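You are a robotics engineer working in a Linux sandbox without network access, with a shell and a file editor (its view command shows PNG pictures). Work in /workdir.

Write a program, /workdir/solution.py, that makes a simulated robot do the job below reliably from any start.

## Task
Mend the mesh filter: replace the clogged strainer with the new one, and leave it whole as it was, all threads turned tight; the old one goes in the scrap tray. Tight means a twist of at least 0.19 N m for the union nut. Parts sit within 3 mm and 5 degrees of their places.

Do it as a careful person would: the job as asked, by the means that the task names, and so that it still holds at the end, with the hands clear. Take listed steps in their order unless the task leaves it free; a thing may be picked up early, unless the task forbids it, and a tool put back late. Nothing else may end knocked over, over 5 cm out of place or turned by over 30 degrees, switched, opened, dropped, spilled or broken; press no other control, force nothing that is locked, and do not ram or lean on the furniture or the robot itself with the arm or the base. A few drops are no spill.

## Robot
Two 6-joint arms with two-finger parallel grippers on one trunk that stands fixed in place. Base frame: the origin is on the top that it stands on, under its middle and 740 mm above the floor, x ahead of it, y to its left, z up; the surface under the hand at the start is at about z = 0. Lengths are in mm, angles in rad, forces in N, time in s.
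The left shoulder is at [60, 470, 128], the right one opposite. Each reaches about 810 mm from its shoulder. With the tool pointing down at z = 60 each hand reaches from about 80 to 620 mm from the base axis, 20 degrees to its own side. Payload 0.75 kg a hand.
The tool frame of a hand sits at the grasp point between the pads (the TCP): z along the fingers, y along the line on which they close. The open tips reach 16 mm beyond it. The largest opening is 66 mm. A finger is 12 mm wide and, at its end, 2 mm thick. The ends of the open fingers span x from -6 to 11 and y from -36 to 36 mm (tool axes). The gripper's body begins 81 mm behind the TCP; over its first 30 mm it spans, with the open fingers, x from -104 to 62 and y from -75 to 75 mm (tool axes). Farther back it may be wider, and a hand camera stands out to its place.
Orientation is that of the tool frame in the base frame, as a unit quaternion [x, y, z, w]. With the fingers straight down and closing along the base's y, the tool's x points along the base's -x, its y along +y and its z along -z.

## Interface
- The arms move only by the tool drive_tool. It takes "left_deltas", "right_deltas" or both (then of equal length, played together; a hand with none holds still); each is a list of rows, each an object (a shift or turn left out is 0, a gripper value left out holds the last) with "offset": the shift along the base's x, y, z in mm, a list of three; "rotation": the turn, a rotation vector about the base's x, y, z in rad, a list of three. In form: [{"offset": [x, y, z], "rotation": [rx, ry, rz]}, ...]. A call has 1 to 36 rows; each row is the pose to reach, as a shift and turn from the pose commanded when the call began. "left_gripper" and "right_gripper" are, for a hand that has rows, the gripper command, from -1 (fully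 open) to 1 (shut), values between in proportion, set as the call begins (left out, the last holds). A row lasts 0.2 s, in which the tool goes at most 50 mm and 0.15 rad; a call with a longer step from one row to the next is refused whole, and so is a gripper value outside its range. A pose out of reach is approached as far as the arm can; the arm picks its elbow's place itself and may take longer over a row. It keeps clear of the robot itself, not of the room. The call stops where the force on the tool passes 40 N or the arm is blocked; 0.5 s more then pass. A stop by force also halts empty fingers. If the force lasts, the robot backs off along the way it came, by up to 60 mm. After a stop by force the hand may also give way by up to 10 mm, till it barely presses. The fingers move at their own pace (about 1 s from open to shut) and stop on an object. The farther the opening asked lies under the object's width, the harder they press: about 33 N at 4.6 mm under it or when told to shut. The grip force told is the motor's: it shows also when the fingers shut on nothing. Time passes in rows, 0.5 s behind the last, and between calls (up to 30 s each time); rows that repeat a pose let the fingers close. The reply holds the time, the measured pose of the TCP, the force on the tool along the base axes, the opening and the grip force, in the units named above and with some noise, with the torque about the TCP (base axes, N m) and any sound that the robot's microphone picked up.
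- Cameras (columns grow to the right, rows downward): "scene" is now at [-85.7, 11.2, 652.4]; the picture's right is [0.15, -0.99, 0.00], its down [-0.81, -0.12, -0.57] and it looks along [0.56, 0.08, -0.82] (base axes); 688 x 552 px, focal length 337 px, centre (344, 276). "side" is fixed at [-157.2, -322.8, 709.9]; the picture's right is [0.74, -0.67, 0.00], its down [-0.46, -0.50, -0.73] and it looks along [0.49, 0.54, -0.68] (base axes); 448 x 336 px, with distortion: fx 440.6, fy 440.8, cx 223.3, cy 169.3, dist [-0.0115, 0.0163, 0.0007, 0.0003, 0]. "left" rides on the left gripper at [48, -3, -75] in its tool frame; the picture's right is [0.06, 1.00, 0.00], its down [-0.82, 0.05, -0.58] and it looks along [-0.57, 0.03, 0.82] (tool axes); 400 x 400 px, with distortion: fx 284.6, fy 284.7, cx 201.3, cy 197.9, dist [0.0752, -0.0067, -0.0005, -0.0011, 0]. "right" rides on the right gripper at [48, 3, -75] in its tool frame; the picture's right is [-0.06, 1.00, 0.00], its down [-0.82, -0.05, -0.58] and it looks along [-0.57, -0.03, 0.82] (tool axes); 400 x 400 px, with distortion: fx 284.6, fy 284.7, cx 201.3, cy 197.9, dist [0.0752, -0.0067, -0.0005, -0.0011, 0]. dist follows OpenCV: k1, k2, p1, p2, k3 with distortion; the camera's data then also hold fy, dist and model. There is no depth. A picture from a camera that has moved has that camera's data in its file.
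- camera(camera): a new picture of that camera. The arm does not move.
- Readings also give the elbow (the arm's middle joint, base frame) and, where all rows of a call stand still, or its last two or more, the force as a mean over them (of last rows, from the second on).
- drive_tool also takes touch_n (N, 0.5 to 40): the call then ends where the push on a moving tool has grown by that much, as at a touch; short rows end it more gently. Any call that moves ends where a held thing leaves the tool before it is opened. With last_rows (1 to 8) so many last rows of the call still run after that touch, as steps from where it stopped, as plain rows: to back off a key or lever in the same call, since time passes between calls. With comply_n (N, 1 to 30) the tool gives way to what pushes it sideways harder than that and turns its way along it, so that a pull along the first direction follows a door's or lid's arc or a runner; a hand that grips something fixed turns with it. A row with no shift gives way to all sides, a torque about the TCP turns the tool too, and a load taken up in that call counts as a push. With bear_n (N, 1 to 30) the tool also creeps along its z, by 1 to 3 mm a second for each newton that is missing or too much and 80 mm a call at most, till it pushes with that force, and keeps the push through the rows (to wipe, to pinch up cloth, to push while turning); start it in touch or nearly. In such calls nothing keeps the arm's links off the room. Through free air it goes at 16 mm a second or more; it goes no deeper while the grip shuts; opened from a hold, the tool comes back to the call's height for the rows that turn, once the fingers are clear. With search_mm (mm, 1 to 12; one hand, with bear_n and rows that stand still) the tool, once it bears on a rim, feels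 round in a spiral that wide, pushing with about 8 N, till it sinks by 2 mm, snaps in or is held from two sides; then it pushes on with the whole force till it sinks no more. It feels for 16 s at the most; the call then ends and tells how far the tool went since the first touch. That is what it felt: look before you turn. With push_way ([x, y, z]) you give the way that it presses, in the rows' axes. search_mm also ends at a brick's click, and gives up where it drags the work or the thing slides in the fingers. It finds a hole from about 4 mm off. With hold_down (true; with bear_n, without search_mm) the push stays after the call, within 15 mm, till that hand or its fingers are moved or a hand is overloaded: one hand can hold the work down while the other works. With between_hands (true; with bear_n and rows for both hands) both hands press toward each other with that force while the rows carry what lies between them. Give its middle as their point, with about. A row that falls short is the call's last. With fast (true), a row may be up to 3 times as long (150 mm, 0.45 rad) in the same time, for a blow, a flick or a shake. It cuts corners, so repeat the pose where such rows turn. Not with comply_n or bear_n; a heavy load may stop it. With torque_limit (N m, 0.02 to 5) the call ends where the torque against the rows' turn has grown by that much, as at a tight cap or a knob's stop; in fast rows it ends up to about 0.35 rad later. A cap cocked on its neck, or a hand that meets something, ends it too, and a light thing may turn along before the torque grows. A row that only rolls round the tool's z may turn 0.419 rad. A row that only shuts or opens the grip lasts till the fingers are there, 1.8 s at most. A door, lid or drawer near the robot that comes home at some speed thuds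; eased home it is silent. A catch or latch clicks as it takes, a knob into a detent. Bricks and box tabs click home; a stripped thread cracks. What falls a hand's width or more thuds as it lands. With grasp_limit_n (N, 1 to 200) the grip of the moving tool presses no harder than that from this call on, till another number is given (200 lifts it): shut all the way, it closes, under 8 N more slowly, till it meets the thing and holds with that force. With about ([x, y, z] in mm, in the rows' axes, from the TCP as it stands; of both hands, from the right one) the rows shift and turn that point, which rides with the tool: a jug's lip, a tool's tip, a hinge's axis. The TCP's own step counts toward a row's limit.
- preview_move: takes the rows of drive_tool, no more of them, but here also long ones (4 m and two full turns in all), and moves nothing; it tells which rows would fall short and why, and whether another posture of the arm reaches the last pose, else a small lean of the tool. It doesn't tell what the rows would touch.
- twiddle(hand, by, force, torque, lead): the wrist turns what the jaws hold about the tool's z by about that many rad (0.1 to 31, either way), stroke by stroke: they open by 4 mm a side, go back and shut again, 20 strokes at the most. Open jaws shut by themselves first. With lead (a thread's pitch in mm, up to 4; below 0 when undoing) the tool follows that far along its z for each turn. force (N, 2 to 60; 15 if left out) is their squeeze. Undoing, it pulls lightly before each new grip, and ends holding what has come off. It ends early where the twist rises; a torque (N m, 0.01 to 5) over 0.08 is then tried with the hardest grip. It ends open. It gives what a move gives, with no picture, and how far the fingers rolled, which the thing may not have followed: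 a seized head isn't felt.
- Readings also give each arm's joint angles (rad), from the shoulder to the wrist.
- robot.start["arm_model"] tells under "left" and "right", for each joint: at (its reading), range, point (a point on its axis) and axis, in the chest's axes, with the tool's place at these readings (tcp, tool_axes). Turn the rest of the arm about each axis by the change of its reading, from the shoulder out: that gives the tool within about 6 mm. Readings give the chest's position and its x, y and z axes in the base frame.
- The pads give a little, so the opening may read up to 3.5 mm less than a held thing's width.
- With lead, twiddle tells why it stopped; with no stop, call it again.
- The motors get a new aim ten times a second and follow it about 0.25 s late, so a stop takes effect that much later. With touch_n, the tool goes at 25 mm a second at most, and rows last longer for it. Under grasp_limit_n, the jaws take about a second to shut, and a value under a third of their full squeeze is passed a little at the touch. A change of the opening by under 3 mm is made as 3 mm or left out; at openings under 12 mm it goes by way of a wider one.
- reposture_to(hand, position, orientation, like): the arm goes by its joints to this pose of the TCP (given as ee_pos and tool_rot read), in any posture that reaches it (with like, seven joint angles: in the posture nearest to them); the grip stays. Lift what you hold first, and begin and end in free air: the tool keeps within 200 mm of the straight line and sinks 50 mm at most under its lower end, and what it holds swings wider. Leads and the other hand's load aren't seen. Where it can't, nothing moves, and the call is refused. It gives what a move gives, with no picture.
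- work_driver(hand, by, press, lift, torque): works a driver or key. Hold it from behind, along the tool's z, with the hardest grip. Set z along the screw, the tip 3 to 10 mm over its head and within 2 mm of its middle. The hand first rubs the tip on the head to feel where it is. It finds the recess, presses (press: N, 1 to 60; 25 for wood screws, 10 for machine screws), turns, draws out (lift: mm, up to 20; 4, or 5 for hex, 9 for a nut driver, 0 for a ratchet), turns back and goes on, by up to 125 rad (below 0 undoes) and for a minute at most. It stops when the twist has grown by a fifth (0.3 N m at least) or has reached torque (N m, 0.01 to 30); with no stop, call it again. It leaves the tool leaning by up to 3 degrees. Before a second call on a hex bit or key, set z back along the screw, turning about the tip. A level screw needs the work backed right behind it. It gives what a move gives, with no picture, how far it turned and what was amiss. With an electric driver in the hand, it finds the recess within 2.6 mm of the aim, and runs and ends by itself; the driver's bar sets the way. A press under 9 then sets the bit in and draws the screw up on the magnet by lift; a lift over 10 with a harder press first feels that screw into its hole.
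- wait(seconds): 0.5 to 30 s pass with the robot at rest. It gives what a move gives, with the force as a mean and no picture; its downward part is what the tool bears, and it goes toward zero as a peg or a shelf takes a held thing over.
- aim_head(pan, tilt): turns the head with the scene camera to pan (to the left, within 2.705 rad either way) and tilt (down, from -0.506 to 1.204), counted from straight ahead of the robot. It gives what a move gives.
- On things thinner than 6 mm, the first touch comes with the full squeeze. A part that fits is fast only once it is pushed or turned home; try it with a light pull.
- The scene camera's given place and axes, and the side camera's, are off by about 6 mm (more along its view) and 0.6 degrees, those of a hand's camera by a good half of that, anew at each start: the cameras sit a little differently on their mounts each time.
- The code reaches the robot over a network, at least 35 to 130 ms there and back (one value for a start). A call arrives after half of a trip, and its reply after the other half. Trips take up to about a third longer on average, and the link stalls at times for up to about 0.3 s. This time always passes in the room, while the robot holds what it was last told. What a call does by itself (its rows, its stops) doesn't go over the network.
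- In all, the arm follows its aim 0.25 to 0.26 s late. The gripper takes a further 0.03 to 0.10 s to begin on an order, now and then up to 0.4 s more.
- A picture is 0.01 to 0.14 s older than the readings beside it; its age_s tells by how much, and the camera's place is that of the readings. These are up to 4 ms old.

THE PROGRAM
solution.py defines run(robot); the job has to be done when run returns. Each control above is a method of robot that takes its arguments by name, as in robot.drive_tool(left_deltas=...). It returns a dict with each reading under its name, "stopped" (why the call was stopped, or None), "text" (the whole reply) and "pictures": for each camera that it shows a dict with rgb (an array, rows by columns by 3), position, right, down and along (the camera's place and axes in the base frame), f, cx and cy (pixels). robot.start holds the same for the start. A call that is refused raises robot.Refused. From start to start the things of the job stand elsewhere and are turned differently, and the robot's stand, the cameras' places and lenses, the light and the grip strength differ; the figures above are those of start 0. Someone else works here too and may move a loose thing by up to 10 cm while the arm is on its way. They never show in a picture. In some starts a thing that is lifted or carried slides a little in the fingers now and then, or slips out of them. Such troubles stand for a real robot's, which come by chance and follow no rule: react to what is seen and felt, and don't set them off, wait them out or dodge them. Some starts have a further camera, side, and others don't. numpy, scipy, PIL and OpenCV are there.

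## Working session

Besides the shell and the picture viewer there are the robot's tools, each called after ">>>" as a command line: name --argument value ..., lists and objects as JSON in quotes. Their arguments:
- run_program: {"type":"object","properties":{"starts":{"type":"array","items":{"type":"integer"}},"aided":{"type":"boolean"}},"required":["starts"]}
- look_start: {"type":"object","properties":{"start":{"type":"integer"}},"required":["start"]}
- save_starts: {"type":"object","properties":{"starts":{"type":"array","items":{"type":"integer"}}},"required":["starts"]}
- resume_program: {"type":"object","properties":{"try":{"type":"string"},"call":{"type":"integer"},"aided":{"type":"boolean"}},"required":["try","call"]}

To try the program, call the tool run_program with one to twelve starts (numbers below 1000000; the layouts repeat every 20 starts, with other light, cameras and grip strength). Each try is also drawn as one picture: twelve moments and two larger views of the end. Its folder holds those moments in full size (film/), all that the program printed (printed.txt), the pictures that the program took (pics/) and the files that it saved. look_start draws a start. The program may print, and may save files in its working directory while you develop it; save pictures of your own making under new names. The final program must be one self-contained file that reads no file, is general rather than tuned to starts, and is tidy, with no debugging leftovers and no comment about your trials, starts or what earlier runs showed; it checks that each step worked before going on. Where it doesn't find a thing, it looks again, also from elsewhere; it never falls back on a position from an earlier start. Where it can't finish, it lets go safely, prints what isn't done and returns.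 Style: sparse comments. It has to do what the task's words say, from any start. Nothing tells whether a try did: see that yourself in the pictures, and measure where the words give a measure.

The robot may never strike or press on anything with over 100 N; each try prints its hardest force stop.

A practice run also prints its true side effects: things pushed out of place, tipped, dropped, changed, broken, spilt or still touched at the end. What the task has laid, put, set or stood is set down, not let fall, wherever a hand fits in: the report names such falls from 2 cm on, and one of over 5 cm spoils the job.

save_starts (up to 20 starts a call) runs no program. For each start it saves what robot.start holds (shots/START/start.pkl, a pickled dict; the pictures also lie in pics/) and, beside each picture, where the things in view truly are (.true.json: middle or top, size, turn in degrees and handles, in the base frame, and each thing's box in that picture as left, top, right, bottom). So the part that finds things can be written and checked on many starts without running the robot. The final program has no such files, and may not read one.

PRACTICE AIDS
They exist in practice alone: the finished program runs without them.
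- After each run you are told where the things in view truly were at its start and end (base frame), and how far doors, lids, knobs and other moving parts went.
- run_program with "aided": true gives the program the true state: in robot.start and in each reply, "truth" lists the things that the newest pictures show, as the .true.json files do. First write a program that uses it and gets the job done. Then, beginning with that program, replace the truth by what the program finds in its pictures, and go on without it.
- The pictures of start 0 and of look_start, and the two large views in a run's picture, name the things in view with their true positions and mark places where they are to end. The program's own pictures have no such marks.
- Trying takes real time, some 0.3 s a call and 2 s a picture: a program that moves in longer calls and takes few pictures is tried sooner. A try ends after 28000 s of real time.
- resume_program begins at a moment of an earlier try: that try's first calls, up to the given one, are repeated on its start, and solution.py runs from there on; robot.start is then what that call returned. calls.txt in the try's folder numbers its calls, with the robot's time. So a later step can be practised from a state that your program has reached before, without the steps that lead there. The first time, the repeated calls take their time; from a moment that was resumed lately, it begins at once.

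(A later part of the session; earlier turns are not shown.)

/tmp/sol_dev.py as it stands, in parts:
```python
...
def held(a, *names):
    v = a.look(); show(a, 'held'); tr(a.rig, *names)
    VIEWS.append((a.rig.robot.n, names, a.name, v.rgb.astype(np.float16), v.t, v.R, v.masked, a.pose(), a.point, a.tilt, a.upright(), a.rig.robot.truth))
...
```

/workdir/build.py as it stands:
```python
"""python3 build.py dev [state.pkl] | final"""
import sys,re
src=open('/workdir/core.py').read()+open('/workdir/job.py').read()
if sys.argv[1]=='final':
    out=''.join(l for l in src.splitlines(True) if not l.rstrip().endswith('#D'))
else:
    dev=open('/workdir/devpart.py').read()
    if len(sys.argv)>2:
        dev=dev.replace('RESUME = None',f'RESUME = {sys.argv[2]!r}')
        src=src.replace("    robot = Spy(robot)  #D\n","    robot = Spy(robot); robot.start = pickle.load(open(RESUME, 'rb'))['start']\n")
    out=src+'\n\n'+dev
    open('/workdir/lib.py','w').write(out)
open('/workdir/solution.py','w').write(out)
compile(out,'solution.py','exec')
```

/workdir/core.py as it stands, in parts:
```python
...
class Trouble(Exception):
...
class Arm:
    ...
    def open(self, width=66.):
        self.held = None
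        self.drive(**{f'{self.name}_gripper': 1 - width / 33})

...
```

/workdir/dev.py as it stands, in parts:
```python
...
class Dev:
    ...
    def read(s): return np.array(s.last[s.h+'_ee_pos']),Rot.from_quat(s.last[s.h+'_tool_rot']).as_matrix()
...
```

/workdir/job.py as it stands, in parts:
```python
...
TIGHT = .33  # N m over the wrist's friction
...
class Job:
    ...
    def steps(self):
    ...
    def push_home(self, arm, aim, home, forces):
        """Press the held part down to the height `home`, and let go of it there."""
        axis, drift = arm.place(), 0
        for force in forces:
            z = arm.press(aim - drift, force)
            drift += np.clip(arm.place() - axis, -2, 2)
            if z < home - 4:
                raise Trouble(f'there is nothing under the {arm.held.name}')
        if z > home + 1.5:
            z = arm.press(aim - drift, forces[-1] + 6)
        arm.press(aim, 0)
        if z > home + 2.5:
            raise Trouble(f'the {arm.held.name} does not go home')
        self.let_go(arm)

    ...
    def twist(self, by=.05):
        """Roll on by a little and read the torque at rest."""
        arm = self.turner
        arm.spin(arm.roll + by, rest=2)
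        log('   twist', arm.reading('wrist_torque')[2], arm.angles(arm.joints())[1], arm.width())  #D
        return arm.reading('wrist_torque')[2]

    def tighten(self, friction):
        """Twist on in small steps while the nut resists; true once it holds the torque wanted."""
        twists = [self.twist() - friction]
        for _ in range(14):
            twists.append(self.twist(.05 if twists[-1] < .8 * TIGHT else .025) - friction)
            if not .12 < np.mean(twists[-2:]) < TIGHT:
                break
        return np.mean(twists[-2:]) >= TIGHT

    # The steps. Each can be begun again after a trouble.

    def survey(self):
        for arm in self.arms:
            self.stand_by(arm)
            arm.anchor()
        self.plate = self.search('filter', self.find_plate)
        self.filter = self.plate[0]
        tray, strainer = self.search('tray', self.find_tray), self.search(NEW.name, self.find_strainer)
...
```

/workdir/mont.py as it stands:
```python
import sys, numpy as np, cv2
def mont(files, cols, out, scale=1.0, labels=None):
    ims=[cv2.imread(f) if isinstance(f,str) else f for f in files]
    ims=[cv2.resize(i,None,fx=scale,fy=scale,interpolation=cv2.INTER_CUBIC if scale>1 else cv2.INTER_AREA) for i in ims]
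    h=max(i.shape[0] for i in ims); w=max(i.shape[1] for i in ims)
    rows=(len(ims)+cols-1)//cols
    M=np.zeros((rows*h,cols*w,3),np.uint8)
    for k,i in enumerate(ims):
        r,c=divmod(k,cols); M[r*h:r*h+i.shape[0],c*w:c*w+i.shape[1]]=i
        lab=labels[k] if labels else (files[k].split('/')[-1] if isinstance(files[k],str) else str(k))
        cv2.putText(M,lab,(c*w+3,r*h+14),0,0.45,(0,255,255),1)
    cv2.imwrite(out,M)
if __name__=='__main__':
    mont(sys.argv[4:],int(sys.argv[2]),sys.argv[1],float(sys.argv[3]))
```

```bash
cd /workdir && for d in runs/04[01]*; do echo -n "$(grep -c 'torque grew' $d/log.txt)/$(grep -c twist $d/log.txt) "; done; echo; python3 - <<'E'
s=open('job.py').read()
old=s[s.index("    def tighten(self, friction):"):s.index("    # The steps. Each")]
new='''    def tighten(self, friction):
        """Twist on in small steps; true once the nut holds the torque wanted, false where it still runs free."""
        last = self.twist() - friction
        for step in range(20):
            before, last = last, self.twist(.05 if last < .8 * TIGHT else .025) - friction
            torque = (before + last) / 2
            if torque >= TIGHT or step > 5 and torque < .12:
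                break
        return torque >= TIGHT

'''
s=s.replace(old,new)
old='''                raise Trouble(f'there is nothing under the {arm.held.name}')
'''
new=old+'''            if force > 12 and z < home + .3:
                break
'''
s=s.replace(old,new)
open('job.py','w').write(s)
E
sed -n '/def push_home/,/def clear_hands/p' job.py; for d in runs/040_start1003 runs/041_start1053 runs/040_start1026; do awk '/===== tighten/,/===== end/' $d/log.txt | grep -E 'twist|torque grew| turned' | tail -n +8 | cut -c1-110| sed 's/tilt \[[^]]*\]//'; echo; done
```

```text
1/6 1/7 1/8 1/7 1/6 1/6 1/7 1/6 1/6 1/8 1/7 1/7 4/13 1/6 1/8 1/9 1/6 1/6 1/8 1/6 1/6 1/6 1/6 1/6 
    def push_home(self, arm, aim, home, forces):
        """Press the held part down to the height `home`, and let go of it there."""
        axis, drift = arm.place(), 0
        for force in forces:
            z = arm.press(aim - drift, force)
            drift += np.clip(arm.place() - axis, -2, 2)
            if z < home - 4:
                raise Trouble(f'there is nothing under the {arm.held.name}')
            if force > 12 and z < home + .3:
                break
        if z > home + 1.5:
            z = arm.press(aim - drift, forces[-1] + 6)
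        arm.press(aim, 0)
        if z > home + 2.5:
            raise Trouble(f'the {arm.held.name} does not go home')
        self.let_go(arm)

    def clear_hands(self):
284 turned r [ 285.84 -145.38   77.16]  F [0.6 1.4 0.3] Tz 0.07 w 57.0
   # 288 drive_tool stopped in row 31 (right hand): the torque grew by the amount asked; the commanded pose is
288 turned r [ 285.23 -145.71   77.19]  F [2.  2.5 0.4] Tz -0.14 w 56.3
   twist 0.39 0.01 57.0
   twist 0.46 0.02 57.0

285 turned r [ 224.7  -103.95   77.18]  F [-0.4 -2.3  3.9] Tz 0.16 w 56.4
   # 289 drive_tool stopped in row 27 (right hand): the torque grew by the amount asked; the commanded pose is
289 turned r [ 224.16 -104.45   77.43]  F [-0.3 -1.5  0.6] Tz -0.16 w 56.4
   twist 0.53 -0.0 56.8
   twist 0.73 -0.0 56.8

299 turned r [339.25 -57.43  76.99]  F [1.9 3.9 3.2] Tz 0.11 w 57.1
   # 303 drive_tool stopped in row 31 (right hand): the torque grew by the amount asked; the commanded pose is
303 turned r [339.06 -57.34  77.09]  F [-4.9 -5.5 -3.7] Tz -0.41 w 56.3
   twist 0.34 0.01 56.1
   twist 0.38 0.03 56.1
   twist 0.61 0.03 56.1
```

```bash
cd /workdir && cp core.py core_v9.py && cp job.py job_v9.py && python3 build.py final && awk 'length>120' solution.py | wc -l && wc -l solution.py && grep -nE 'log\(|show\(|keep|Spy|tr\(|pickle|open\(' solution.py | grep -v 'arm.open\|helper.open\|def open' ; python3 -m pyflakes solution.py 2>&1 | head; cp solution.py solution_final_v3.py; grep -n '#' solution.py
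```

```text
0
1217 solution.py
257:        weight = np.clip(fall - .6 * fall.max(1, keepdims=True), 0, None) * (abs(s - s[k, None]) < 1.6)
611:        x, _, hits, share = view.fit(getattr(view, part.colour), part.outline, place, np.zeros(5), spread(part.play),
645:        self.state = getattr(self.robot, name)(**arguments)
741:        keep = (self.off_plate(places) > clear) & (norm(places) > 75) & (places[:, 0] > -20)
743:            keep &= norm((places - arm.shoulder)[:, :2]) > 130
744:        return places[keep]
795:        image = getattr(view, part.colour)
python3.13: No module named pyflakes
13:TIP = np.array([3.8, 0, 15.5])  # middle of the fingers' ends, in tool axes
55:# Outlines are arrays of rows (point, tangent, outward direction) in the thing's own frame.
311:    # errors of the joint readings, the camera's mount (turn, shift) and the arm's foot (shift, lean)
332:        self.adrift = True  # the pose that the robot takes as commanded may differ from `command`
658:# Heights over the table when the filter is whole, and sizes of its parts.
661:ON_NIPPLE = 77.  # height of the TCP when the palm rests on the bowl's nipple
663:TIGHT = .33  # N m over the wrist's friction
666:# How a part shows: colour, contrast of its outline, the outline over its foot, and its play in the fingers.
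700:        self.taken = {}  # where loose things were last seen, and the room they take
713:    # Looking
816:    # Moving
849:        # The first views were matched with a rough model, so all are matched again, backwards.
935:    # The union nut
968:        # Shutting draws the hand toward the axis, also where it has met the sleeve for the nut.
1017:    # The steps. Each can be begun again after a trouble.
1139:        # A touch on the rim tells its height, on which the camera's measure of its place depends.
1197:        # The sleeve rides on the nut, and so shows how far down its thread the nut is.
```

>>> run_program --starts '[812340,64171,390282,157903,946104,528665,273486,701727,35948,619089,484510,860838]'

```text
start 812340: the program ran to its end; ended at 502 s after 308 calls; force stops 0; side effects: none; picture: runs/042_start812340/film.png
truly, at the start (base frame, mm): new strainer middle [319.0, -149.0, 31.0], turned -41.0 degrees; swirl plug middle [330.0, 0.0, 117.0], turned -90.0 degrees; filter bowl middle [330.0, 0.0, 103.0], turned -90.0 degrees; light guard sleeve middle [330.0, 0.0, 99.0], turned -90.0 degrees; union nut middle [330.0, 0.0, 57.0], turned -90.0 degrees; sieve scrap top [289.0, 256.0, 4.0], turned -100.0 degrees; scrap tray middle [289.0, 256.0, 15.0], turned -100.0 degrees; filter leaflet middle [535.0, 89.0, 133.0], turned -89.0 degrees
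truly, at the end (base frame, mm): new strainer middle [330.0, 0.0, 81.0], turned -30.0 degrees; swirl plug middle [330.0, 0.0, 117.0], turned -88.0 degrees; filter bowl middle [330.0, 0.0, 103.0], turned 157.0 degrees; light guard sleeve middle [330.0, 0.0, 99.0], turned -174.0 degrees; union nut middle [330.0, 0.0, 57.0], turned -174.0 degrees; clogged strainer middle [292.0, 258.0, 17.0], turned -134.0 degrees; sieve scrap top [289.0, 256.0, 4.0], turned -100.0 degrees; scrap tray middle [289.0, 256.0, 15.0], turned -100.0 degrees; filter leaflet middle [535.0, 89.0, 133.0], turned -89.0 degrees

start 64171: the program ran to its end; ended at 514 s after 322 calls; force stops 0; side effects: none; picture: runs/042_start64171/film.png
truly, at the start (base frame, mm): new strainer middle [418.0, -204.0, 31.0], turned -58.0 degrees; swirl plug middle [330.0, 50.0, 117.0], turned -90.0 degrees; filter bowl middle [330.0, 50.0, 103.0], turned -90.0 degrees; light guard sleeve middle [330.0, 50.0, 99.0], turned -90.0 degrees; union nut middle [330.0, 50.0, 57.0], turned -90.0 degrees; sieve scrap top [208.0, 317.0, 4.0], turned -123.0 degrees; scrap tray middle [208.0, 317.0, 15.0], turned -123.0 degrees; filter leaflet middle [562.0, 61.0, 133.0], turned -88.0 degrees
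truly, at the end (base frame, mm): new strainer middle [330.0, 50.0, 81.0], turned -33.0 degrees; swirl plug middle [330.0, 50.0, 117.0], turned -83.0 degrees; filter bowl middle [330.0, 50.0, 103.0], turned -152.0 degrees; light guard sleeve middle [330.0, 50.0, 99.0], turned -177.0 degrees; union nut middle [330.0, 50.0, 57.0], turned 175.0 degrees; clogged strainer middle [213.0, 313.0, 17.0], turned -136.0 degrees; sieve scrap top [208.0, 317.0, 4.0], turned -123.0 degrees; scrap tray middle [208.0, 317.0, 15.0], turned -123.0 degrees

start 390282: the program ran to its end; ended at 507 s after 319 calls; force stops 0; side effects: none; picture: runs/042_start390282/film.png
truly, at the start (base frame, mm): new strainer middle [261.0, -160.0, 31.0], turned 100.0 degrees; swirl plug middle [330.0, 0.0, 117.0], turned -90.0 degrees; filter bowl middle [330.0, 0.0, 103.0], turned -90.0 degrees; light guard sleeve middle [330.0, 0.0, 99.0], turned -90.0 degrees; union nut middle [330.0, 0.0, 57.0], turned -90.0 degrees; sieve scrap top [361.0, 263.0, 4.0], turned -64.0 degrees; scrap tray middle [361.0, 263.0, 15.0], turned -64.0 degrees; filter leaflet middle [605.0, -9.0, 133.0], turned -96.0 degrees
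truly, at the end (base frame, mm): new strainer middle [330.0, 0.0, 81.0], turned 102.0 degrees; swirl plug middle [330.0, 0.0, 117.0], turned -92.0 degrees; filter bowl middle [330.0, -1.0, 103.0], turned -139.0 degrees; light guard sleeve middle [330.0, 0.0, 99.0], turned 59.0 degrees; union nut middle [330.0, 0.0, 57.0], turned 58.0 degrees; clogged strainer middle [360.0, 256.0, 17.0], turned 53.0 degrees; sieve scrap top [361.0, 263.0, 4.0], turned -64.0 degrees; scrap tray middle [361.0, 263.0, 15.0], turned -64.0 degrees

start 157903: the program ran to its end; ended at 481 s after 312 calls; force stops 0; side effects: none; picture: runs/042_start157903/film.png
truly, at the start (base frame, mm): new strainer middle [392.0, -83.0, 31.0], turned -17.0 degrees; swirl plug middle [280.0, -150.0, 117.0], turned -90.0 degrees; filter bowl middle [280.0, -150.0, 103.0], turned -90.0 degrees; light guard sleeve middle [280.0, -150.0, 99.0], turned -90.0 degrees; union nut middle [280.0, -150.0, 57.0], turned -90.0 degrees; clogged strainer middle [280.0, -150.0, 81.0], turned -90.0 degrees; sieve scrap top [158.0, 96.0, 4.0], turned -107.0 degrees; filter leaflet middle [559.0, -234.0, 133.0], turned -101.0 degrees
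truly, at the end (base frame, mm): new strainer middle [280.0, -150.0, 81.0], turned -12.0 degrees; swirl plug middle [279.0, -151.0, 117.0], turned -91.0 degrees; filter bowl middle [280.0, -150.0, 103.0], turned -94.0 degrees; light guard sleeve middle [280.0, -150.0, 99.0], turned -163.0 degrees; union nut middle [280.0, -150.0, 57.0], turned -167.0 degrees; clogged strainer middle [157.0, 95.0, 17.0], turned 17.0 degrees; sieve scrap top [158.0, 96.0, 4.0], turned -107.0 degrees; filter leaflet middle [559.0, -234.0, 133.0], turned -101.0 degrees; scrap tray middle [158.0, 96.0, 15.0], turned -107.0 degrees

start 946104: the program ran to its end; ended at 516 s after 326 calls; force stops 0; side effects: none; picture: runs/042_start946104/film.png
truly, at the start (base frame, mm): new strainer middle [411.0, -201.0, 31.0], turned 175.0 degrees; swirl plug middle [330.0, 0.0, 117.0], turned -90.0 degrees; filter bowl middle [330.0, 0.0, 103.0], turned -90.0 degrees; light guard sleeve middle [330.0, 0.0, 99.0], turned -90.0 degrees; union nut middle [330.0, 0.0, 57.0], turned -90.0 degrees; sieve scrap top [266.0, 202.0, 4.0], turned -110.0 degrees; scrap tray middle [266.0, 202.0, 15.0], turned -110.0 degrees; filter leaflet middle [557.0, 110.0, 133.0], turned -76.0 degrees
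truly, at the end (base frame, mm): new strainer middle [330.0, 0.0, 81.0], turned -162.0 degrees; swirl plug middle [330.0, 0.0, 117.0], turned -89.0 degrees; filter bowl middle [330.0, 0.0, 103.0], turned -41.0 degrees; light guard sleeve middle [330.0, 0.0, 99.0], turned -172.0 degrees; union nut middle [330.0, 0.0, 57.0], turned -174.0 degrees; clogged strainer middle [266.0, 198.0, 17.0], turned -143.0 degrees; sieve scrap top [266.0, 202.0, 4.0], turned -110.0 degrees; scrap tray middle [266.0, 202.0, 15.0], turned -110.0 degrees; filter leaflet middle [557.0, 110.0, 133.0], turned -76.0 degrees

start 528665: the program ran to its end; ended at 516 s after 322 calls; force stops 0; side effects: none; picture: runs/042_start528665/film.png
truly, at the start (base frame, mm): new strainer middle [62.0, -125.0, 31.0], turned -17.0 degrees; swirl plug middle [230.0, -100.0, 117.0], turned -90.0 degrees; filter bowl middle [230.0, -100.0, 103.0], turned -90.0 degrees; light guard sleeve middle [230.0, -100.0, 99.0], turned -90.0 degrees; union nut middle [230.0, -100.0, 57.0], turned -90.0 degrees; sieve scrap top [104.0, 156.0, 4.0], turned -58.0 degrees; filter leaflet middle [403.0, -31.0, 133.0], turned -88.0 degrees
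truly, at the end (base frame, mm): new strainer middle [230.0, -101.0, 81.0], turned -42.0 degrees; swirl plug middle [230.0, -101.0, 117.0], turned -89.0 degrees; filter bowl middle [230.0, -101.0, 103.0], turned -87.0 degrees; light guard sleeve middle [230.0, -100.0, 99.0], turned -157.0 degrees; union nut middle [230.0, -100.0, 57.0], turned -159.0 degrees; clogged strainer middle [101.0, 142.0, 17.0], turned 7.0 degrees; sieve scrap top [104.0, 156.0, 4.0], turned -58.0 degrees; scrap tray middle [104.0, 156.0, 15.0], turned -58.0 degrees; filter leaflet middle [403.0, -31.0, 133.0], turned -88.0 degrees

start 273486: the program ran to its end; ended at 493 s after 315 calls; force stops 0; side effects: none; picture: runs/042_start273486/film.png
truly, at the start (base frame, mm): new strainer middle [177.0, -134.0, 31.0], turned -177.0 degrees; swirl plug middle [330.0, -50.0, 117.0], turned -90.0 degrees; filter bowl middle [330.0, -50.0, 103.0], turned -90.0 degrees; light guard sleeve middle [330.0, -50.0, 99.0], turned -90.0 degrees; union nut middle [330.0, -50.0, 57.0], turned -90.0 degrees; sieve scrap top [252.0, 170.0, 4.0], turned -95.0 degrees; scrap tray middle [252.0, 170.0, 15.0], turned -95.0 degrees; filter leaflet middle [540.0, 84.0, 133.0], turned -87.0 degrees
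truly, at the end (base frame, mm): new strainer middle [330.0, -50.0, 81.0], turned 170.0 degrees; swirl plug middle [329.0, -51.0, 117.0], turned -90.0 degrees; filter bowl middle [330.0, -50.0, 103.0], turned -9.0 degrees; light guard sleeve middle [330.0, -50.0, 99.0], turned 178.0 degrees; union nut middle [330.0, -50.0, 57.0], turned 175.0 degrees; clogged strainer middle [254.0, 173.0, 17.0], turned 34.0 degrees; sieve scrap top [252.0, 170.0, 4.0], turned -95.0 degrees; scrap tray middle [252.0, 170.0, 15.0], turned -95.0 degrees; filter leaflet middle [540.0, 84.0, 133.0], turned -87.0 degrees

start 701727: the program ran to its end; ended at 575 s after 349 calls; force stops 0; side effects: none; picture: runs/042_start701727/film.png
truly, at the start (base frame, mm): new strainer middle [245.0, -249.0, 31.0], turned -36.0 degrees; swirl plug middle [230.0, 0.0, 117.0], turned -90.0 degrees; filter bowl middle [230.0, 0.0, 103.0], turned -90.0 degrees; light guard sleeve middle [230.0, 0.0, 99.0], turned -90.0 degrees; union nut middle [230.0, 0.0, 57.0], turned -90.0 degrees; sieve scrap top [120.0, 250.0, 4.0], turned -61.0 degrees; filter leaflet middle [442.0, -103.0, 133.0], turned -77.0 degrees; scrap tray middle [120.0, 250.0, 15.0], turned -61.0 degrees
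truly, at the end (base frame, mm): new strainer middle [230.0, 0.0, 81.0], turned -16.0 degrees; swirl plug middle [229.0, -1.0, 117.0], turned -91.0 degrees; filter bowl middle [230.0, 0.0, 103.0], turned -98.0 degrees; light guard sleeve middle [230.0, 0.0, 99.0], turned -155.0 degrees; union nut middle [230.0, 0.0, 57.0], turned -155.0 degrees; clogged strainer middle [123.0, 251.0, 17.0], turned -164.0 degrees; sieve scrap top [120.0, 250.0, 4.0], turned -61.0 degrees; scrap tray middle [120.0, 250.0, 15.0], turned -61.0 degrees; filter leaflet middle [442.0, -103.0, 133.0], turned -77.0 degrees

start 35948: the program ran to its end; ended at 485 s after 304 calls; force stops 0; side effects: none; picture: runs/042_start35948/film.png
truly, at the start (base frame, mm): new strainer middle [261.0, -362.0, 31.0], turned 15.0 degrees; swirl plug middle [280.0, -150.0, 117.0], turned -90.0 degrees; filter bowl middle [280.0, -150.0, 103.0], turned -90.0 degrees; light guard sleeve middle [280.0, -150.0, 99.0], turned -90.0 degrees; union nut middle [280.0, -150.0, 57.0], turned -90.0 degrees; sieve scrap top [202.0, 108.0, 4.0], turned -87.0 degrees; filter leaflet middle [523.0, -76.0, 133.0], turned -109.0 degrees
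truly, at the end (base frame, mm): new strainer middle [280.0, -150.0, 81.0], turned 42.0 degrees; swirl plug middle [280.0, -151.0, 117.0], turned -90.0 degrees; filter bowl middle [280.0, -150.0, 103.0], turned -14.0 degrees; light guard sleeve middle [280.0, -150.0, 99.0], turned -177.0 degrees; union nut middle [280.0, -150.0, 57.0], turned 180.0 degrees; clogged strainer middle [190.0, 102.0, 17.0], turned 21.0 degrees; sieve scrap top [202.0, 108.0, 4.0], turned -87.0 degrees; scrap tray middle [202.0, 108.0, 15.0], turned -87.0 degrees; filter leaflet middle [523.0, -76.0, 133.0], turned -109.0 degrees

start 619089: the program ran to its end; ended at 496 s after 307 calls; force stops 0; side effects: none; picture: runs/042_start619089/film.png
truly, at the start (base frame, mm): new strainer middle [388.0, -136.0, 31.0], turned -50.0 degrees; swirl plug middle [280.0, -150.0, 117.0], turned -90.0 degrees; filter bowl middle [280.0, -150.0, 103.0], turned -90.0 degrees; light guard sleeve middle [280.0, -150.0, 99.0], turned -90.0 degrees; union nut middle [280.0, -150.0, 57.0], turned -90.0 degrees; clogged strainer middle [280.0, -150.0, 81.0], turned -90.0 degrees; sieve scrap top [198.0, 124.0, 4.0], turned -96.0 degrees; filter leaflet middle [563.0, -136.0, 133.0], turned -89.0 degrees
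truly, at the end (base frame, mm): new strainer middle [280.0, -150.0, 81.0], turned -39.0 degrees; swirl plug middle [280.0, -151.0, 117.0], turned -89.0 degrees; filter bowl middle [279.0, -150.0, 103.0], turned 132.0 degrees; light guard sleeve middle [280.0, -150.0, 99.0], turned 176.0 degrees; union nut middle [280.0, -150.0, 57.0], turned 176.0 degrees; clogged strainer middle [193.0, 124.0, 17.0], turned 22.0 degrees; sieve scrap top [198.0, 124.0, 4.0], turned -96.0 degrees; scrap tray middle [198.0, 124.0, 15.0], turned -96.0 degrees; filter leaflet middle [563.0, -136.0, 133.0], turned -89.0 degrees

start 484510: the program ran to its end; ended at 472 s after 307 calls; force stops 0; side effects: none; picture: runs/042_start484510/film.png
truly, at the start (base frame, mm): new strainer middle [405.0, -282.0, 31.0], turned 105.0 degrees; swirl plug middle [330.0, -50.0, 117.0], turned -90.0 degrees; filter bowl middle [330.0, -50.0, 103.0], turned -90.0 degrees; light guard sleeve middle [330.0, -50.0, 99.0], turned -90.0 degrees; union nut middle [330.0, -50.0, 57.0], turned -90.0 degrees; sieve scrap top [367.0, 175.0, 4.0], turned -93.0 degrees; filter leaflet middle [584.0, -58.0, 133.0], turned -100.0 degrees; scrap tray middle [367.0, 175.0, 15.0], turned -93.0 degrees
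truly, at the end (base frame, mm): new strainer middle [330.0, -50.0, 81.0], turned 133.0 degrees; swirl plug middle [330.0, -50.0, 117.0], turned -90.0 degrees; filter bowl middle [330.0, -50.0, 103.0], turned -98.0 degrees; light guard sleeve middle [330.0, -50.0, 99.0], turned -169.0 degrees; union nut middle [330.0, -50.0, 57.0], turned -169.0 degrees; clogged strainer middle [362.0, 174.0, 17.0], turned 46.0 degrees; sieve scrap top [367.0, 175.0, 4.0], turned -93.0 degrees; scrap tray middle [367.0, 175.0, 15.0], turned -93.0 degrees

start 860838: the program ran to its end; ended at 533 s after 316 calls; force stops 0; side effects: none; picture: runs/042_start860838/film.png
truly, at the start (base frame, mm): new strainer middle [315.0, -85.0, 31.0], turned -152.0 degrees; swirl plug middle [330.0, 50.0, 117.0], turned -90.0 degrees; filter bowl middle [330.0, 50.0, 103.0], turned -90.0 degrees; light guard sleeve middle [330.0, 50.0, 99.0], turned -90.0 degrees; union nut middle [330.0, 50.0, 57.0], turned -90.0 degrees; sieve scrap top [403.0, 301.0, 4.0], turned -91.0 degrees; scrap tray middle [403.0, 301.0, 15.0], turned -91.0 degrees; filter leaflet middle [562.0, -46.0, 133.0], turned -100.0 degrees
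truly, at the end (base frame, mm): new strainer middle [330.0, 50.0, 81.0], turned -144.0 degrees; swirl plug middle [330.0, 50.0, 117.0], turned -85.0 degrees; filter bowl middle [330.0, 50.0, 103.0], turned -49.0 degrees; light guard sleeve middle [330.0, 50.0, 99.0], turned -164.0 degrees; union nut middle [330.0, 50.0, 57.0], turned -165.0 degrees; clogged strainer middle [402.0, 304.0, 17.0], turned -116.0 degrees; sieve scrap top [403.0, 301.0, 4.0], turned -91.0 degrees; scrap tray middle [403.0, 301.0, 15.0], turned -91.0 degrees
```

```bash
cd /workdir && wc -c runs/042_*/printed.txt | head -13; cmp solution.py runs/042_start701727/solution.py && echo same; ls runs/042_start701727/film
```

```text
0 runs/042_start157903/printed.txt
0 runs/042_start273486/printed.txt
0 runs/042_start35948/printed.txt
0 runs/042_start390282/printed.txt
0 runs/042_start484510/printed.txt
0 runs/042_start528665/printed.txt
0 runs/042_start619089/printed.txt
0 runs/042_start64171/printed.txt
0 runs/042_start701727/printed.txt
0 runs/042_start812340/printed.txt
0 runs/042_start860838/printed.txt
0 runs/042_start946104/printed.txt
0 total
same
00_0s.png
01_17s.png
02_61s.png
03_82s.png
04_119s.png
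05_164s.png
06_204s.png
07_275s.png
08_354s.png
09_413s.png
10_488s.png
11_575s.png
```

View /workdir/runs/042_start701727/film.png

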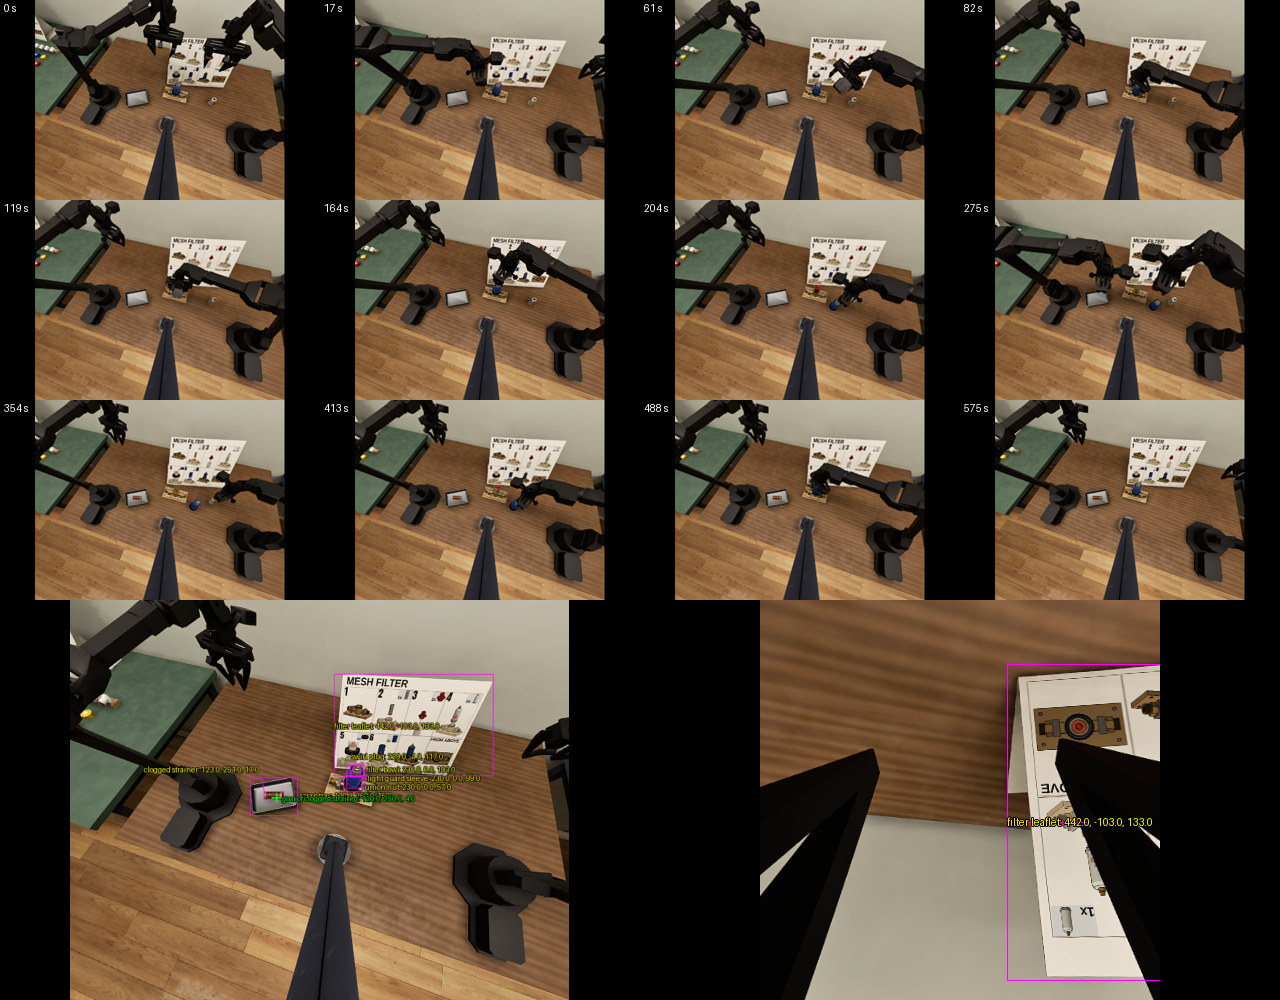

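>>> run_program --starts '[746281,92352,563913,208734,431075,977616,120457,685399,349871,57425,804163,266548]'

```text
start 746281: the program ran to its end; ended at 534 s after 340 calls; force stops 0; side effects: none; picture: runs/043_start746281/film.png
truly, at the start (base frame, mm): new strainer middle [191.0, -180.0, 31.0], turned 148.0 degrees; swirl plug middle [280.0, -100.0, 117.0], turned -90.0 degrees; filter bowl middle [280.0, -100.0, 103.0], turned -90.0 degrees; light guard sleeve middle [280.0, -100.0, 99.0], turned -90.0 degrees; union nut middle [280.0, -100.0, 57.0], turned -90.0 degrees; sieve scrap top [256.0, 201.0, 4.0], turned -101.0 degrees; filter leaflet middle [446.0, -183.0, 133.0], turned -91.0 degrees; scrap tray middle [256.0, 201.0, 15.0], turned -101.0 degrees
truly, at the end (base frame, mm): new strainer middle [280.0, -100.0, 81.0], turned 148.0 degrees; swirl plug middle [280.0, -101.0, 117.0], turned -84.0 degrees; filter bowl middle [280.0, -100.0, 103.0], turned -28.0 degrees; light guard sleeve middle [280.0, -100.0, 99.0], turned -176.0 degrees; union nut middle [280.0, -100.0, 57.0], turned -178.0 degrees; clogged strainer middle [259.0, 197.0, 17.0], turned -145.0 degrees; sieve scrap top [261.0, 203.0, 4.0], turned -101.0 degrees; filter leaflet middle [446.0, -183.0, 133.0], turned -91.0 degrees; scrap tray middle [261.0, 203.0, 15.0], turned -101.0 degrees

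start 92352: the program ran to its end; ended at 527 s after 336 calls; force stops 0; side effects: none; picture: runs/043_start92352/film.png
truly, at the start (base frame, mm): new strainer middle [312.0, 17.0, 31.0], turned 171.0 degrees; swirl plug middle [180.0, 0.0, 117.0], turned -90.0 degrees; filter bowl middle [180.0, 0.0, 103.0], turned -90.0 degrees; light guard sleeve middle [180.0, 0.0, 99.0], turned -90.0 degrees; union nut middle [180.0, 0.0, 57.0], turned -90.0 degrees; sieve scrap top [274.0, 278.0, 4.0], turned -86.0 degrees; scrap tray middle [274.0, 278.0, 15.0], turned -86.0 degrees; filter leaflet middle [495.0, 77.0, 133.0], turned -88.0 degrees
truly, at the end (base frame, mm): new strainer middle [180.0, 0.0, 81.0], turned -176.0 degrees; swirl plug middle [180.0, -1.0, 117.0], turned -91.0 degrees; filter bowl middle [180.0, 0.0, 103.0], turned -13.0 degrees; light guard sleeve middle [180.0, 0.0, 99.0], turned 139.0 degrees; union nut middle [180.0, 0.0, 57.0], turned 138.0 degrees; clogged strainer middle [267.0, 288.0, 17.0], turned -134.0 degrees; sieve scrap top [274.0, 278.0, 4.0], turned -86.0 degrees; scrap tray middle [274.0, 278.0, 15.0], turned -86.0 degrees; filter leaflet middle [495.0, 77.0, 133.0], turned -88.0 degrees

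start 563913: the program ran to its end; ended at 470 s after 296 calls; force stops 0; side effects: none; picture: runs/043_start563913/film.png
truly, at the start (base frame, mm): new strainer middle [267.0, -240.0, 31.0], turned -95.0 degrees; swirl plug middle [230.0, -100.0, 117.0], turned -90.0 degrees; filter bowl middle [230.0, -100.0, 103.0], turned -90.0 degrees; light guard sleeve middle [230.0, -100.0, 99.0], turned -90.0 degrees; union nut middle [230.0, -100.0, 57.0], turned -90.0 degrees; sieve scrap top [270.0, 171.0, 4.0], turned -94.0 degrees; filter leaflet middle [484.0, -211.0, 133.0], turned -75.0 degrees; scrap tray middle [270.0, 171.0, 15.0], turned -94.0 degrees
truly, at the end (base frame, mm): new strainer middle [230.0, -100.0, 81.0], turned -76.0 degrees; swirl plug middle [230.0, -101.0, 117.0], turned -87.0 degrees; filter bowl middle [230.0, -100.0, 103.0], turned -75.0 degrees; light guard sleeve middle [230.0, -100.0, 99.0], turned -179.0 degrees; union nut middle [230.0, -100.0, 57.0], turned 180.0 degrees; clogged strainer middle [275.0, 170.0, 17.0], turned -144.0 degrees; sieve scrap top [270.0, 171.0, 4.0], turned -94.0 degrees; filter leaflet middle [484.0, -211.0, 133.0], turned -75.0 degrees; scrap tray middle [270.0, 171.0, 15.0], turned -94.0 degrees

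start 208734: the program ran to its end; ended at 479 s after 313 calls; force stops 0; side effects: none; picture: runs/043_start208734/film.png
truly, at the start (base frame, mm): new strainer middle [243.0, -260.0, 31.0], turned -42.0 degrees; swirl plug middle [230.0, -50.0, 117.0], turned -90.0 degrees; filter bowl middle [230.0, -50.0, 103.0], turned -90.0 degrees; light guard sleeve middle [230.0, -50.0, 99.0], turned -90.0 degrees; union nut middle [230.0, -50.0, 57.0], turned -90.0 degrees; sieve scrap top [100.0, 184.0, 4.0], turned -57.0 degrees; filter leaflet middle [486.0, -47.0, 133.0], turned -107.0 degrees
truly, at the end (base frame, mm): new strainer middle [230.0, -50.0, 81.0], turned -22.0 degrees; swirl plug middle [229.0, -51.0, 117.0], turned -89.0 degrees; filter bowl middle [229.0, -50.0, 103.0], turned -83.0 degrees; light guard sleeve middle [230.0, -50.0, 99.0], turned -156.0 degrees; union nut middle [230.0, -50.0, 57.0], turned -156.0 degrees; clogged strainer middle [97.0, 183.0, 17.0], turned 8.0 degrees; sieve scrap top [99.0, 183.0, 4.0], turned -57.0 degrees; scrap tray middle [99.0, 183.0, 15.0], turned -57.0 degrees; filter leaflet middle [486.0, -47.0, 133.0], turned -107.0 degrees

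start 431075: the program ran to its end; ended at 493 s after 314 calls; force stops 0; side effects: none; picture: runs/043_start431075/film.png
truly, at the start (base frame, mm): new strainer middle [268.0, -228.0, 31.0], turned 137.0 degrees; swirl plug middle [230.0, -100.0, 117.0], turned -90.0 degrees; filter bowl middle [230.0, -100.0, 103.0], turned -90.0 degrees; light guard sleeve middle [230.0, -100.0, 99.0], turned -90.0 degrees; union nut middle [230.0, -100.0, 57.0], turned -90.0 degrees; sieve scrap top [181.0, 114.0, 4.0], turned -123.0 degrees; filter leaflet middle [483.0, -40.0, 133.0], turned -97.0 degrees
truly, at the end (base frame, mm): new strainer middle [230.0, -100.0, 81.0], turned 153.0 degrees; swirl plug middle [230.0, -100.0, 117.0], turned -90.0 degrees; filter bowl middle [230.0, -100.0, 103.0], turned -83.0 degrees; light guard sleeve middle [230.0, -100.0, 99.0], turned -152.0 degrees; union nut middle [230.0, -100.0, 57.0], turned -160.0 degrees; clogged strainer middle [176.0, 118.0, 17.0], turned 18.0 degrees; sieve scrap top [181.0, 114.0, 4.0], turned -123.0 degrees; scrap tray middle [181.0, 114.0, 15.0], turned -123.0 degrees; filter leaflet middle [483.0, -40.0, 133.0], turned -97.0 degrees

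start 977616: the program ran to its end; ended at 511 s after 325 calls; force stops 0; side effects: none; picture: runs/043_start977616/film.png
truly, at the start (base frame, mm): new strainer middle [324.0, -217.0, 31.0], turned 100.0 degrees; swirl plug middle [330.0, -100.0, 117.0], turned -90.0 degrees; filter bowl middle [330.0, -100.0, 103.0], turned -90.0 degrees; light guard sleeve middle [330.0, -100.0, 99.0], turned -90.0 degrees; union nut middle [330.0, -100.0, 57.0], turned -90.0 degrees; sieve scrap top [187.0, 87.0, 4.0], turned -56.0 degrees; filter leaflet middle [573.0, -162.0, 133.0], turned -88.0 degrees; scrap tray middle [187.0, 87.0, 15.0], turned -56.0 degrees
truly, at the end (base frame, mm): new strainer middle [330.0, -100.0, 81.0], turned 110.0 degrees; swirl plug middle [330.0, -101.0, 117.0], turned -93.0 degrees; filter bowl middle [329.0, -100.0, 103.0], turned -73.0 degrees; light guard sleeve middle [330.0, -100.0, 99.0], turned -165.0 degrees; union nut middle [330.0, -100.0, 57.0], turned -164.0 degrees; clogged strainer middle [183.0, 86.0, 17.0], turned 16.0 degrees; sieve scrap top [187.0, 87.0, 4.0], turned -56.0 degrees; filter leaflet middle [573.0, -162.0, 133.0], turned -88.0 degrees; scrap tray middle [187.0, 87.0, 15.0], turned -56.0 degrees

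start 120457: the program ran to its end; ended at 515 s after 328 calls; force stops 0; side effects: none; picture: runs/043_start120457/film.png
truly, at the start (base frame, mm): new strainer middle [246.0, -28.0, 31.0], turned 64.0 degrees; swirl plug middle [180.0, -100.0, 117.0], turned -90.0 degrees; filter bowl middle [180.0, -100.0, 103.0], turned -90.0 degrees; light guard sleeve middle [180.0, -100.0, 99.0], turned -90.0 degrees; union nut middle [180.0, -100.0, 57.0], turned -90.0 degrees; sieve scrap top [148.0, 149.0, 4.0], turned -81.0 degrees; filter leaflet middle [480.0, -120.0, 133.0], turned -90.0 degrees; scrap tray middle [148.0, 149.0, 15.0], turned -81.0 degrees
truly, at the end (base frame, mm): new strainer middle [180.0, -100.0, 81.0], turned 67.0 degrees; swirl plug middle [180.0, -100.0, 117.0], turned -94.0 degrees; filter bowl middle [179.0, -100.0, 103.0], turned -150.0 degrees; light guard sleeve middle [180.0, -100.0, 99.0], turned -164.0 degrees; union nut middle [180.0, -100.0, 57.0], turned -166.0 degrees; clogged strainer middle [141.0, 144.0, 16.0], turned 15.0 degrees; sieve scrap top [148.0, 149.0, 4.0], turned -81.0 degrees; filter leaflet middle [480.0, -120.0, 133.0], turned -90.0 degrees; scrap tray middle [148.0, 149.0, 15.0], turned -81.0 degrees
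Trouble (put the bowl back): the bowl slipped out of the fingers.

start 685399: the program ran to its end; ended at 508 s after 309 calls; force stops 0; side effects: none; picture: runs/043_start685399/film.png
truly, at the start (base frame, mm): new strainer middle [251.0, -251.0, 31.0], turned 76.0 degrees; swirl plug middle [280.0, -100.0, 117.0], turned -90.0 degrees; filter bowl middle [280.0, -100.0, 103.0], turned -90.0 degrees; light guard sleeve middle [280.0, -100.0, 99.0], turned -90.0 degrees; union nut middle [280.0, -100.0, 57.0], turned -90.0 degrees; sieve scrap top [274.0, 147.0, 4.0], turned -94.0 degrees; filter leaflet middle [463.0, -78.0, 133.0], turned -86.0 degrees
truly, at the end (base frame, mm): new strainer middle [280.0, -100.0, 81.0], turned 87.0 degrees; swirl plug middle [279.0, -101.0, 117.0], turned -89.0 degrees; filter bowl middle [280.0, -100.0, 103.0], turned -8.0 degrees; light guard sleeve middle [280.0, -100.0, 99.0], turned -176.0 degrees; union nut middle [280.0, -100.0, 57.0], turned -177.0 degrees; clogged strainer middle [286.0, 146.0, 17.0], turned -146.0 degrees; sieve scrap top [274.0, 147.0, 4.0], turned -94.0 degrees; scrap tray middle [274.0, 147.0, 15.0], turned -94.0 degrees; filter leaflet middle [463.0, -78.0, 133.0], turned -86.0 degrees

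start 349871: the program ran to its end; ended at 560 s after 349 calls; force stops 0; side effects: none; picture: runs/043_start349871/film.png
truly, at the start (base frame, mm): new strainer middle [418.0, -203.0, 31.0], turned -58.0 degrees; swirl plug middle [330.0, 50.0, 117.0], turned -90.0 degrees; filter bowl middle [330.0, 50.0, 103.0], turned -90.0 degrees; light guard sleeve middle [330.0, 50.0, 99.0], turned -90.0 degrees; union nut middle [330.0, 50.0, 57.0], turned -90.0 degrees; sieve scrap top [208.0, 317.0, 4.0], turned -123.0 degrees; scrap tray middle [208.0, 317.0, 15.0], turned -123.0 degrees; filter leaflet middle [561.0, 61.0, 133.0], turned -88.0 degrees
truly, at the end (base frame, mm): new strainer middle [330.0, 50.0, 81.0], turned -31.0 degrees; swirl plug middle [330.0, 50.0, 117.0], turned -87.0 degrees; filter bowl middle [330.0, 50.0, 103.0], turned -74.0 degrees; light guard sleeve middle [330.0, 49.0, 99.0], turned 22.0 degrees; union nut middle [330.0, 50.0, 57.0], turned 22.0 degrees; clogged strainer middle [210.0, 319.0, 17.0], turned -135.0 degrees; sieve scrap top [208.0, 317.0, 4.0], turned -123.0 degrees; scrap tray middle [208.0, 317.0, 15.0], turned -123.0 degrees; filter leaflet middle [561.0, 61.0, 133.0], turned -88.0 degrees

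start 57425: the program ran to its end; ended at 487 s after 303 calls; force stops 0; side effects: none; picture: runs/043_start57425/film.png
truly, at the start (base frame, mm): new strainer middle [62.0, -125.0, 31.0], turned -17.0 degrees; swirl plug middle [230.0, -100.0, 117.0], turned -90.0 degrees; filter bowl middle [230.0, -100.0, 103.0], turned -90.0 degrees; light guard sleeve middle [230.0, -100.0, 99.0], turned -90.0 degrees; union nut middle [230.0, -100.0, 57.0], turned -90.0 degrees; sieve scrap top [104.0, 156.0, 4.0], turned -58.0 degrees; filter leaflet middle [403.0, -31.0, 133.0], turned -88.0 degrees
truly, at the end (base frame, mm): new strainer middle [230.0, -101.0, 81.0], turned -38.0 degrees; swirl plug middle [230.0, -101.0, 117.0], turned -85.0 degrees; filter bowl middle [229.0, -100.0, 103.0], turned 24.0 degrees; light guard sleeve middle [230.0, -100.0, 99.0], turned 179.0 degrees; union nut middle [230.0, -100.0, 57.0], turned 177.0 degrees; clogged strainer middle [107.0, 152.0, 17.0], turned -172.0 degrees; sieve scrap top [104.0, 156.0, 4.0], turned -58.0 degrees; filter leaflet middle [403.0, -31.0, 133.0], turned -88.0 degrees; scrap tray middle [104.0, 156.0, 15.0], turned -58.0 degrees

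start 804163: the program ran to its end; ended at 505 s after 311 calls; force stops 0; side effects: none; picture: runs/043_start804163/film.png
truly, at the start (base frame, mm): new strainer middle [392.0, -83.0, 31.0], turned -17.0 degrees; swirl plug middle [280.0, -150.0, 117.0], turned -90.0 degrees; filter bowl middle [280.0, -150.0, 103.0], turned -90.0 degrees; light guard sleeve middle [280.0, -150.0, 99.0], turned -90.0 degrees; union nut middle [280.0, -150.0, 57.0], turned -90.0 degrees; clogged strainer middle [280.0, -150.0, 81.0], turned -90.0 degrees; sieve scrap top [158.0, 96.0, 4.0], turned -107.0 degrees; filter leaflet middle [559.0, -234.0, 133.0], turned -101.0 degrees; scrap tray middle [158.0, 96.0, 15.0], turned -107.0 degrees
truly, at the end (base frame, mm): new strainer middle [280.0, -150.0, 81.0], turned -11.0 degrees; swirl plug middle [280.0, -150.0, 117.0], turned -90.0 degrees; filter bowl middle [279.0, -150.0, 103.0], turned -31.0 degrees; light guard sleeve middle [280.0, -150.0, 99.0], turned -161.0 degrees; union nut middle [280.0, -150.0, 57.0], turned -161.0 degrees; clogged strainer middle [160.0, 92.0, 17.0], turned 16.0 degrees; sieve scrap top [158.0, 96.0, 4.0], turned -107.0 degrees; filter leaflet middle [559.0, -234.0, 133.0], turned -101.0 degrees; scrap tray middle [158.0, 96.0, 15.0], turned -107.0 degrees

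start 266548: the program ran to its end; ended at 456 s after 299 calls; force stops 0; side effects: none; picture: runs/043_start266548/film.png
truly, at the start (base frame, mm): new strainer middle [261.0, -362.0, 31.0], turned 15.0 degrees; swirl plug middle [280.0, -150.0, 117.0], turned -90.0 degrees; filter bowl middle [280.0, -150.0, 103.0], turned -90.0 degrees; light guard sleeve middle [280.0, -150.0, 99.0], turned -90.0 degrees; union nut middle [280.0, -150.0, 57.0], turned -90.0 degrees; sieve scrap top [202.0, 108.0, 4.0], turned -87.0 degrees
truly, at the end (base frame, mm): new strainer middle [280.0, -150.0, 81.0], turned 42.0 degrees; swirl plug middle [279.0, -151.0, 117.0], turned -90.0 degrees; filter bowl middle [280.0, -151.0, 103.0], turned -79.0 degrees; light guard sleeve middle [280.0, -150.0, 99.0], turned 179.0 degrees; union nut middle [280.0, -150.0, 57.0], turned 177.0 degrees; clogged strainer middle [204.0, 105.0, 17.0], turned -160.0 degrees; sieve scrap top [202.0, 108.0, 4.0], turned -87.0 degrees; scrap tray middle [202.0, 108.0, 15.0], turned -87.0 degrees; filter leaflet middle [523.0, -76.0, 133.0], turned -109.0 degrees
```

```bash
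cd /workdir && cmp solution.py runs/043_start120457/solution.py && echo same && cat runs/043_*/printed.txt && python3 - <<'E'
import glob,cv2
from mont import mont
ds=sorted(glob.glob('runs/04[23]_*'))
ims=[]
for d in ds:
    f=sorted(glob.glob(d+'/film/*.png'))[-1]
    i=cv2.imread(f); h,w=i.shape[:2]
    ims.append(i[int(.2*h):int(.75*h),int(.15*w):int(.85*w)])
mont(ims,6,'v/ends.png',260/ims[0].shape[1],[d.split('start')[1] for d in ds])
E
grep -n -i 'thud\|crack\|sound' runs/04[23]_*/calls.txt | head; grep -n -B3 -A3 -i 'left the tool\|leaves\|slip' runs/043_start120457/calls.txt | head -20
```

```text
same
Trouble (put the bowl back): the bowl slipped out of the fingers.
```

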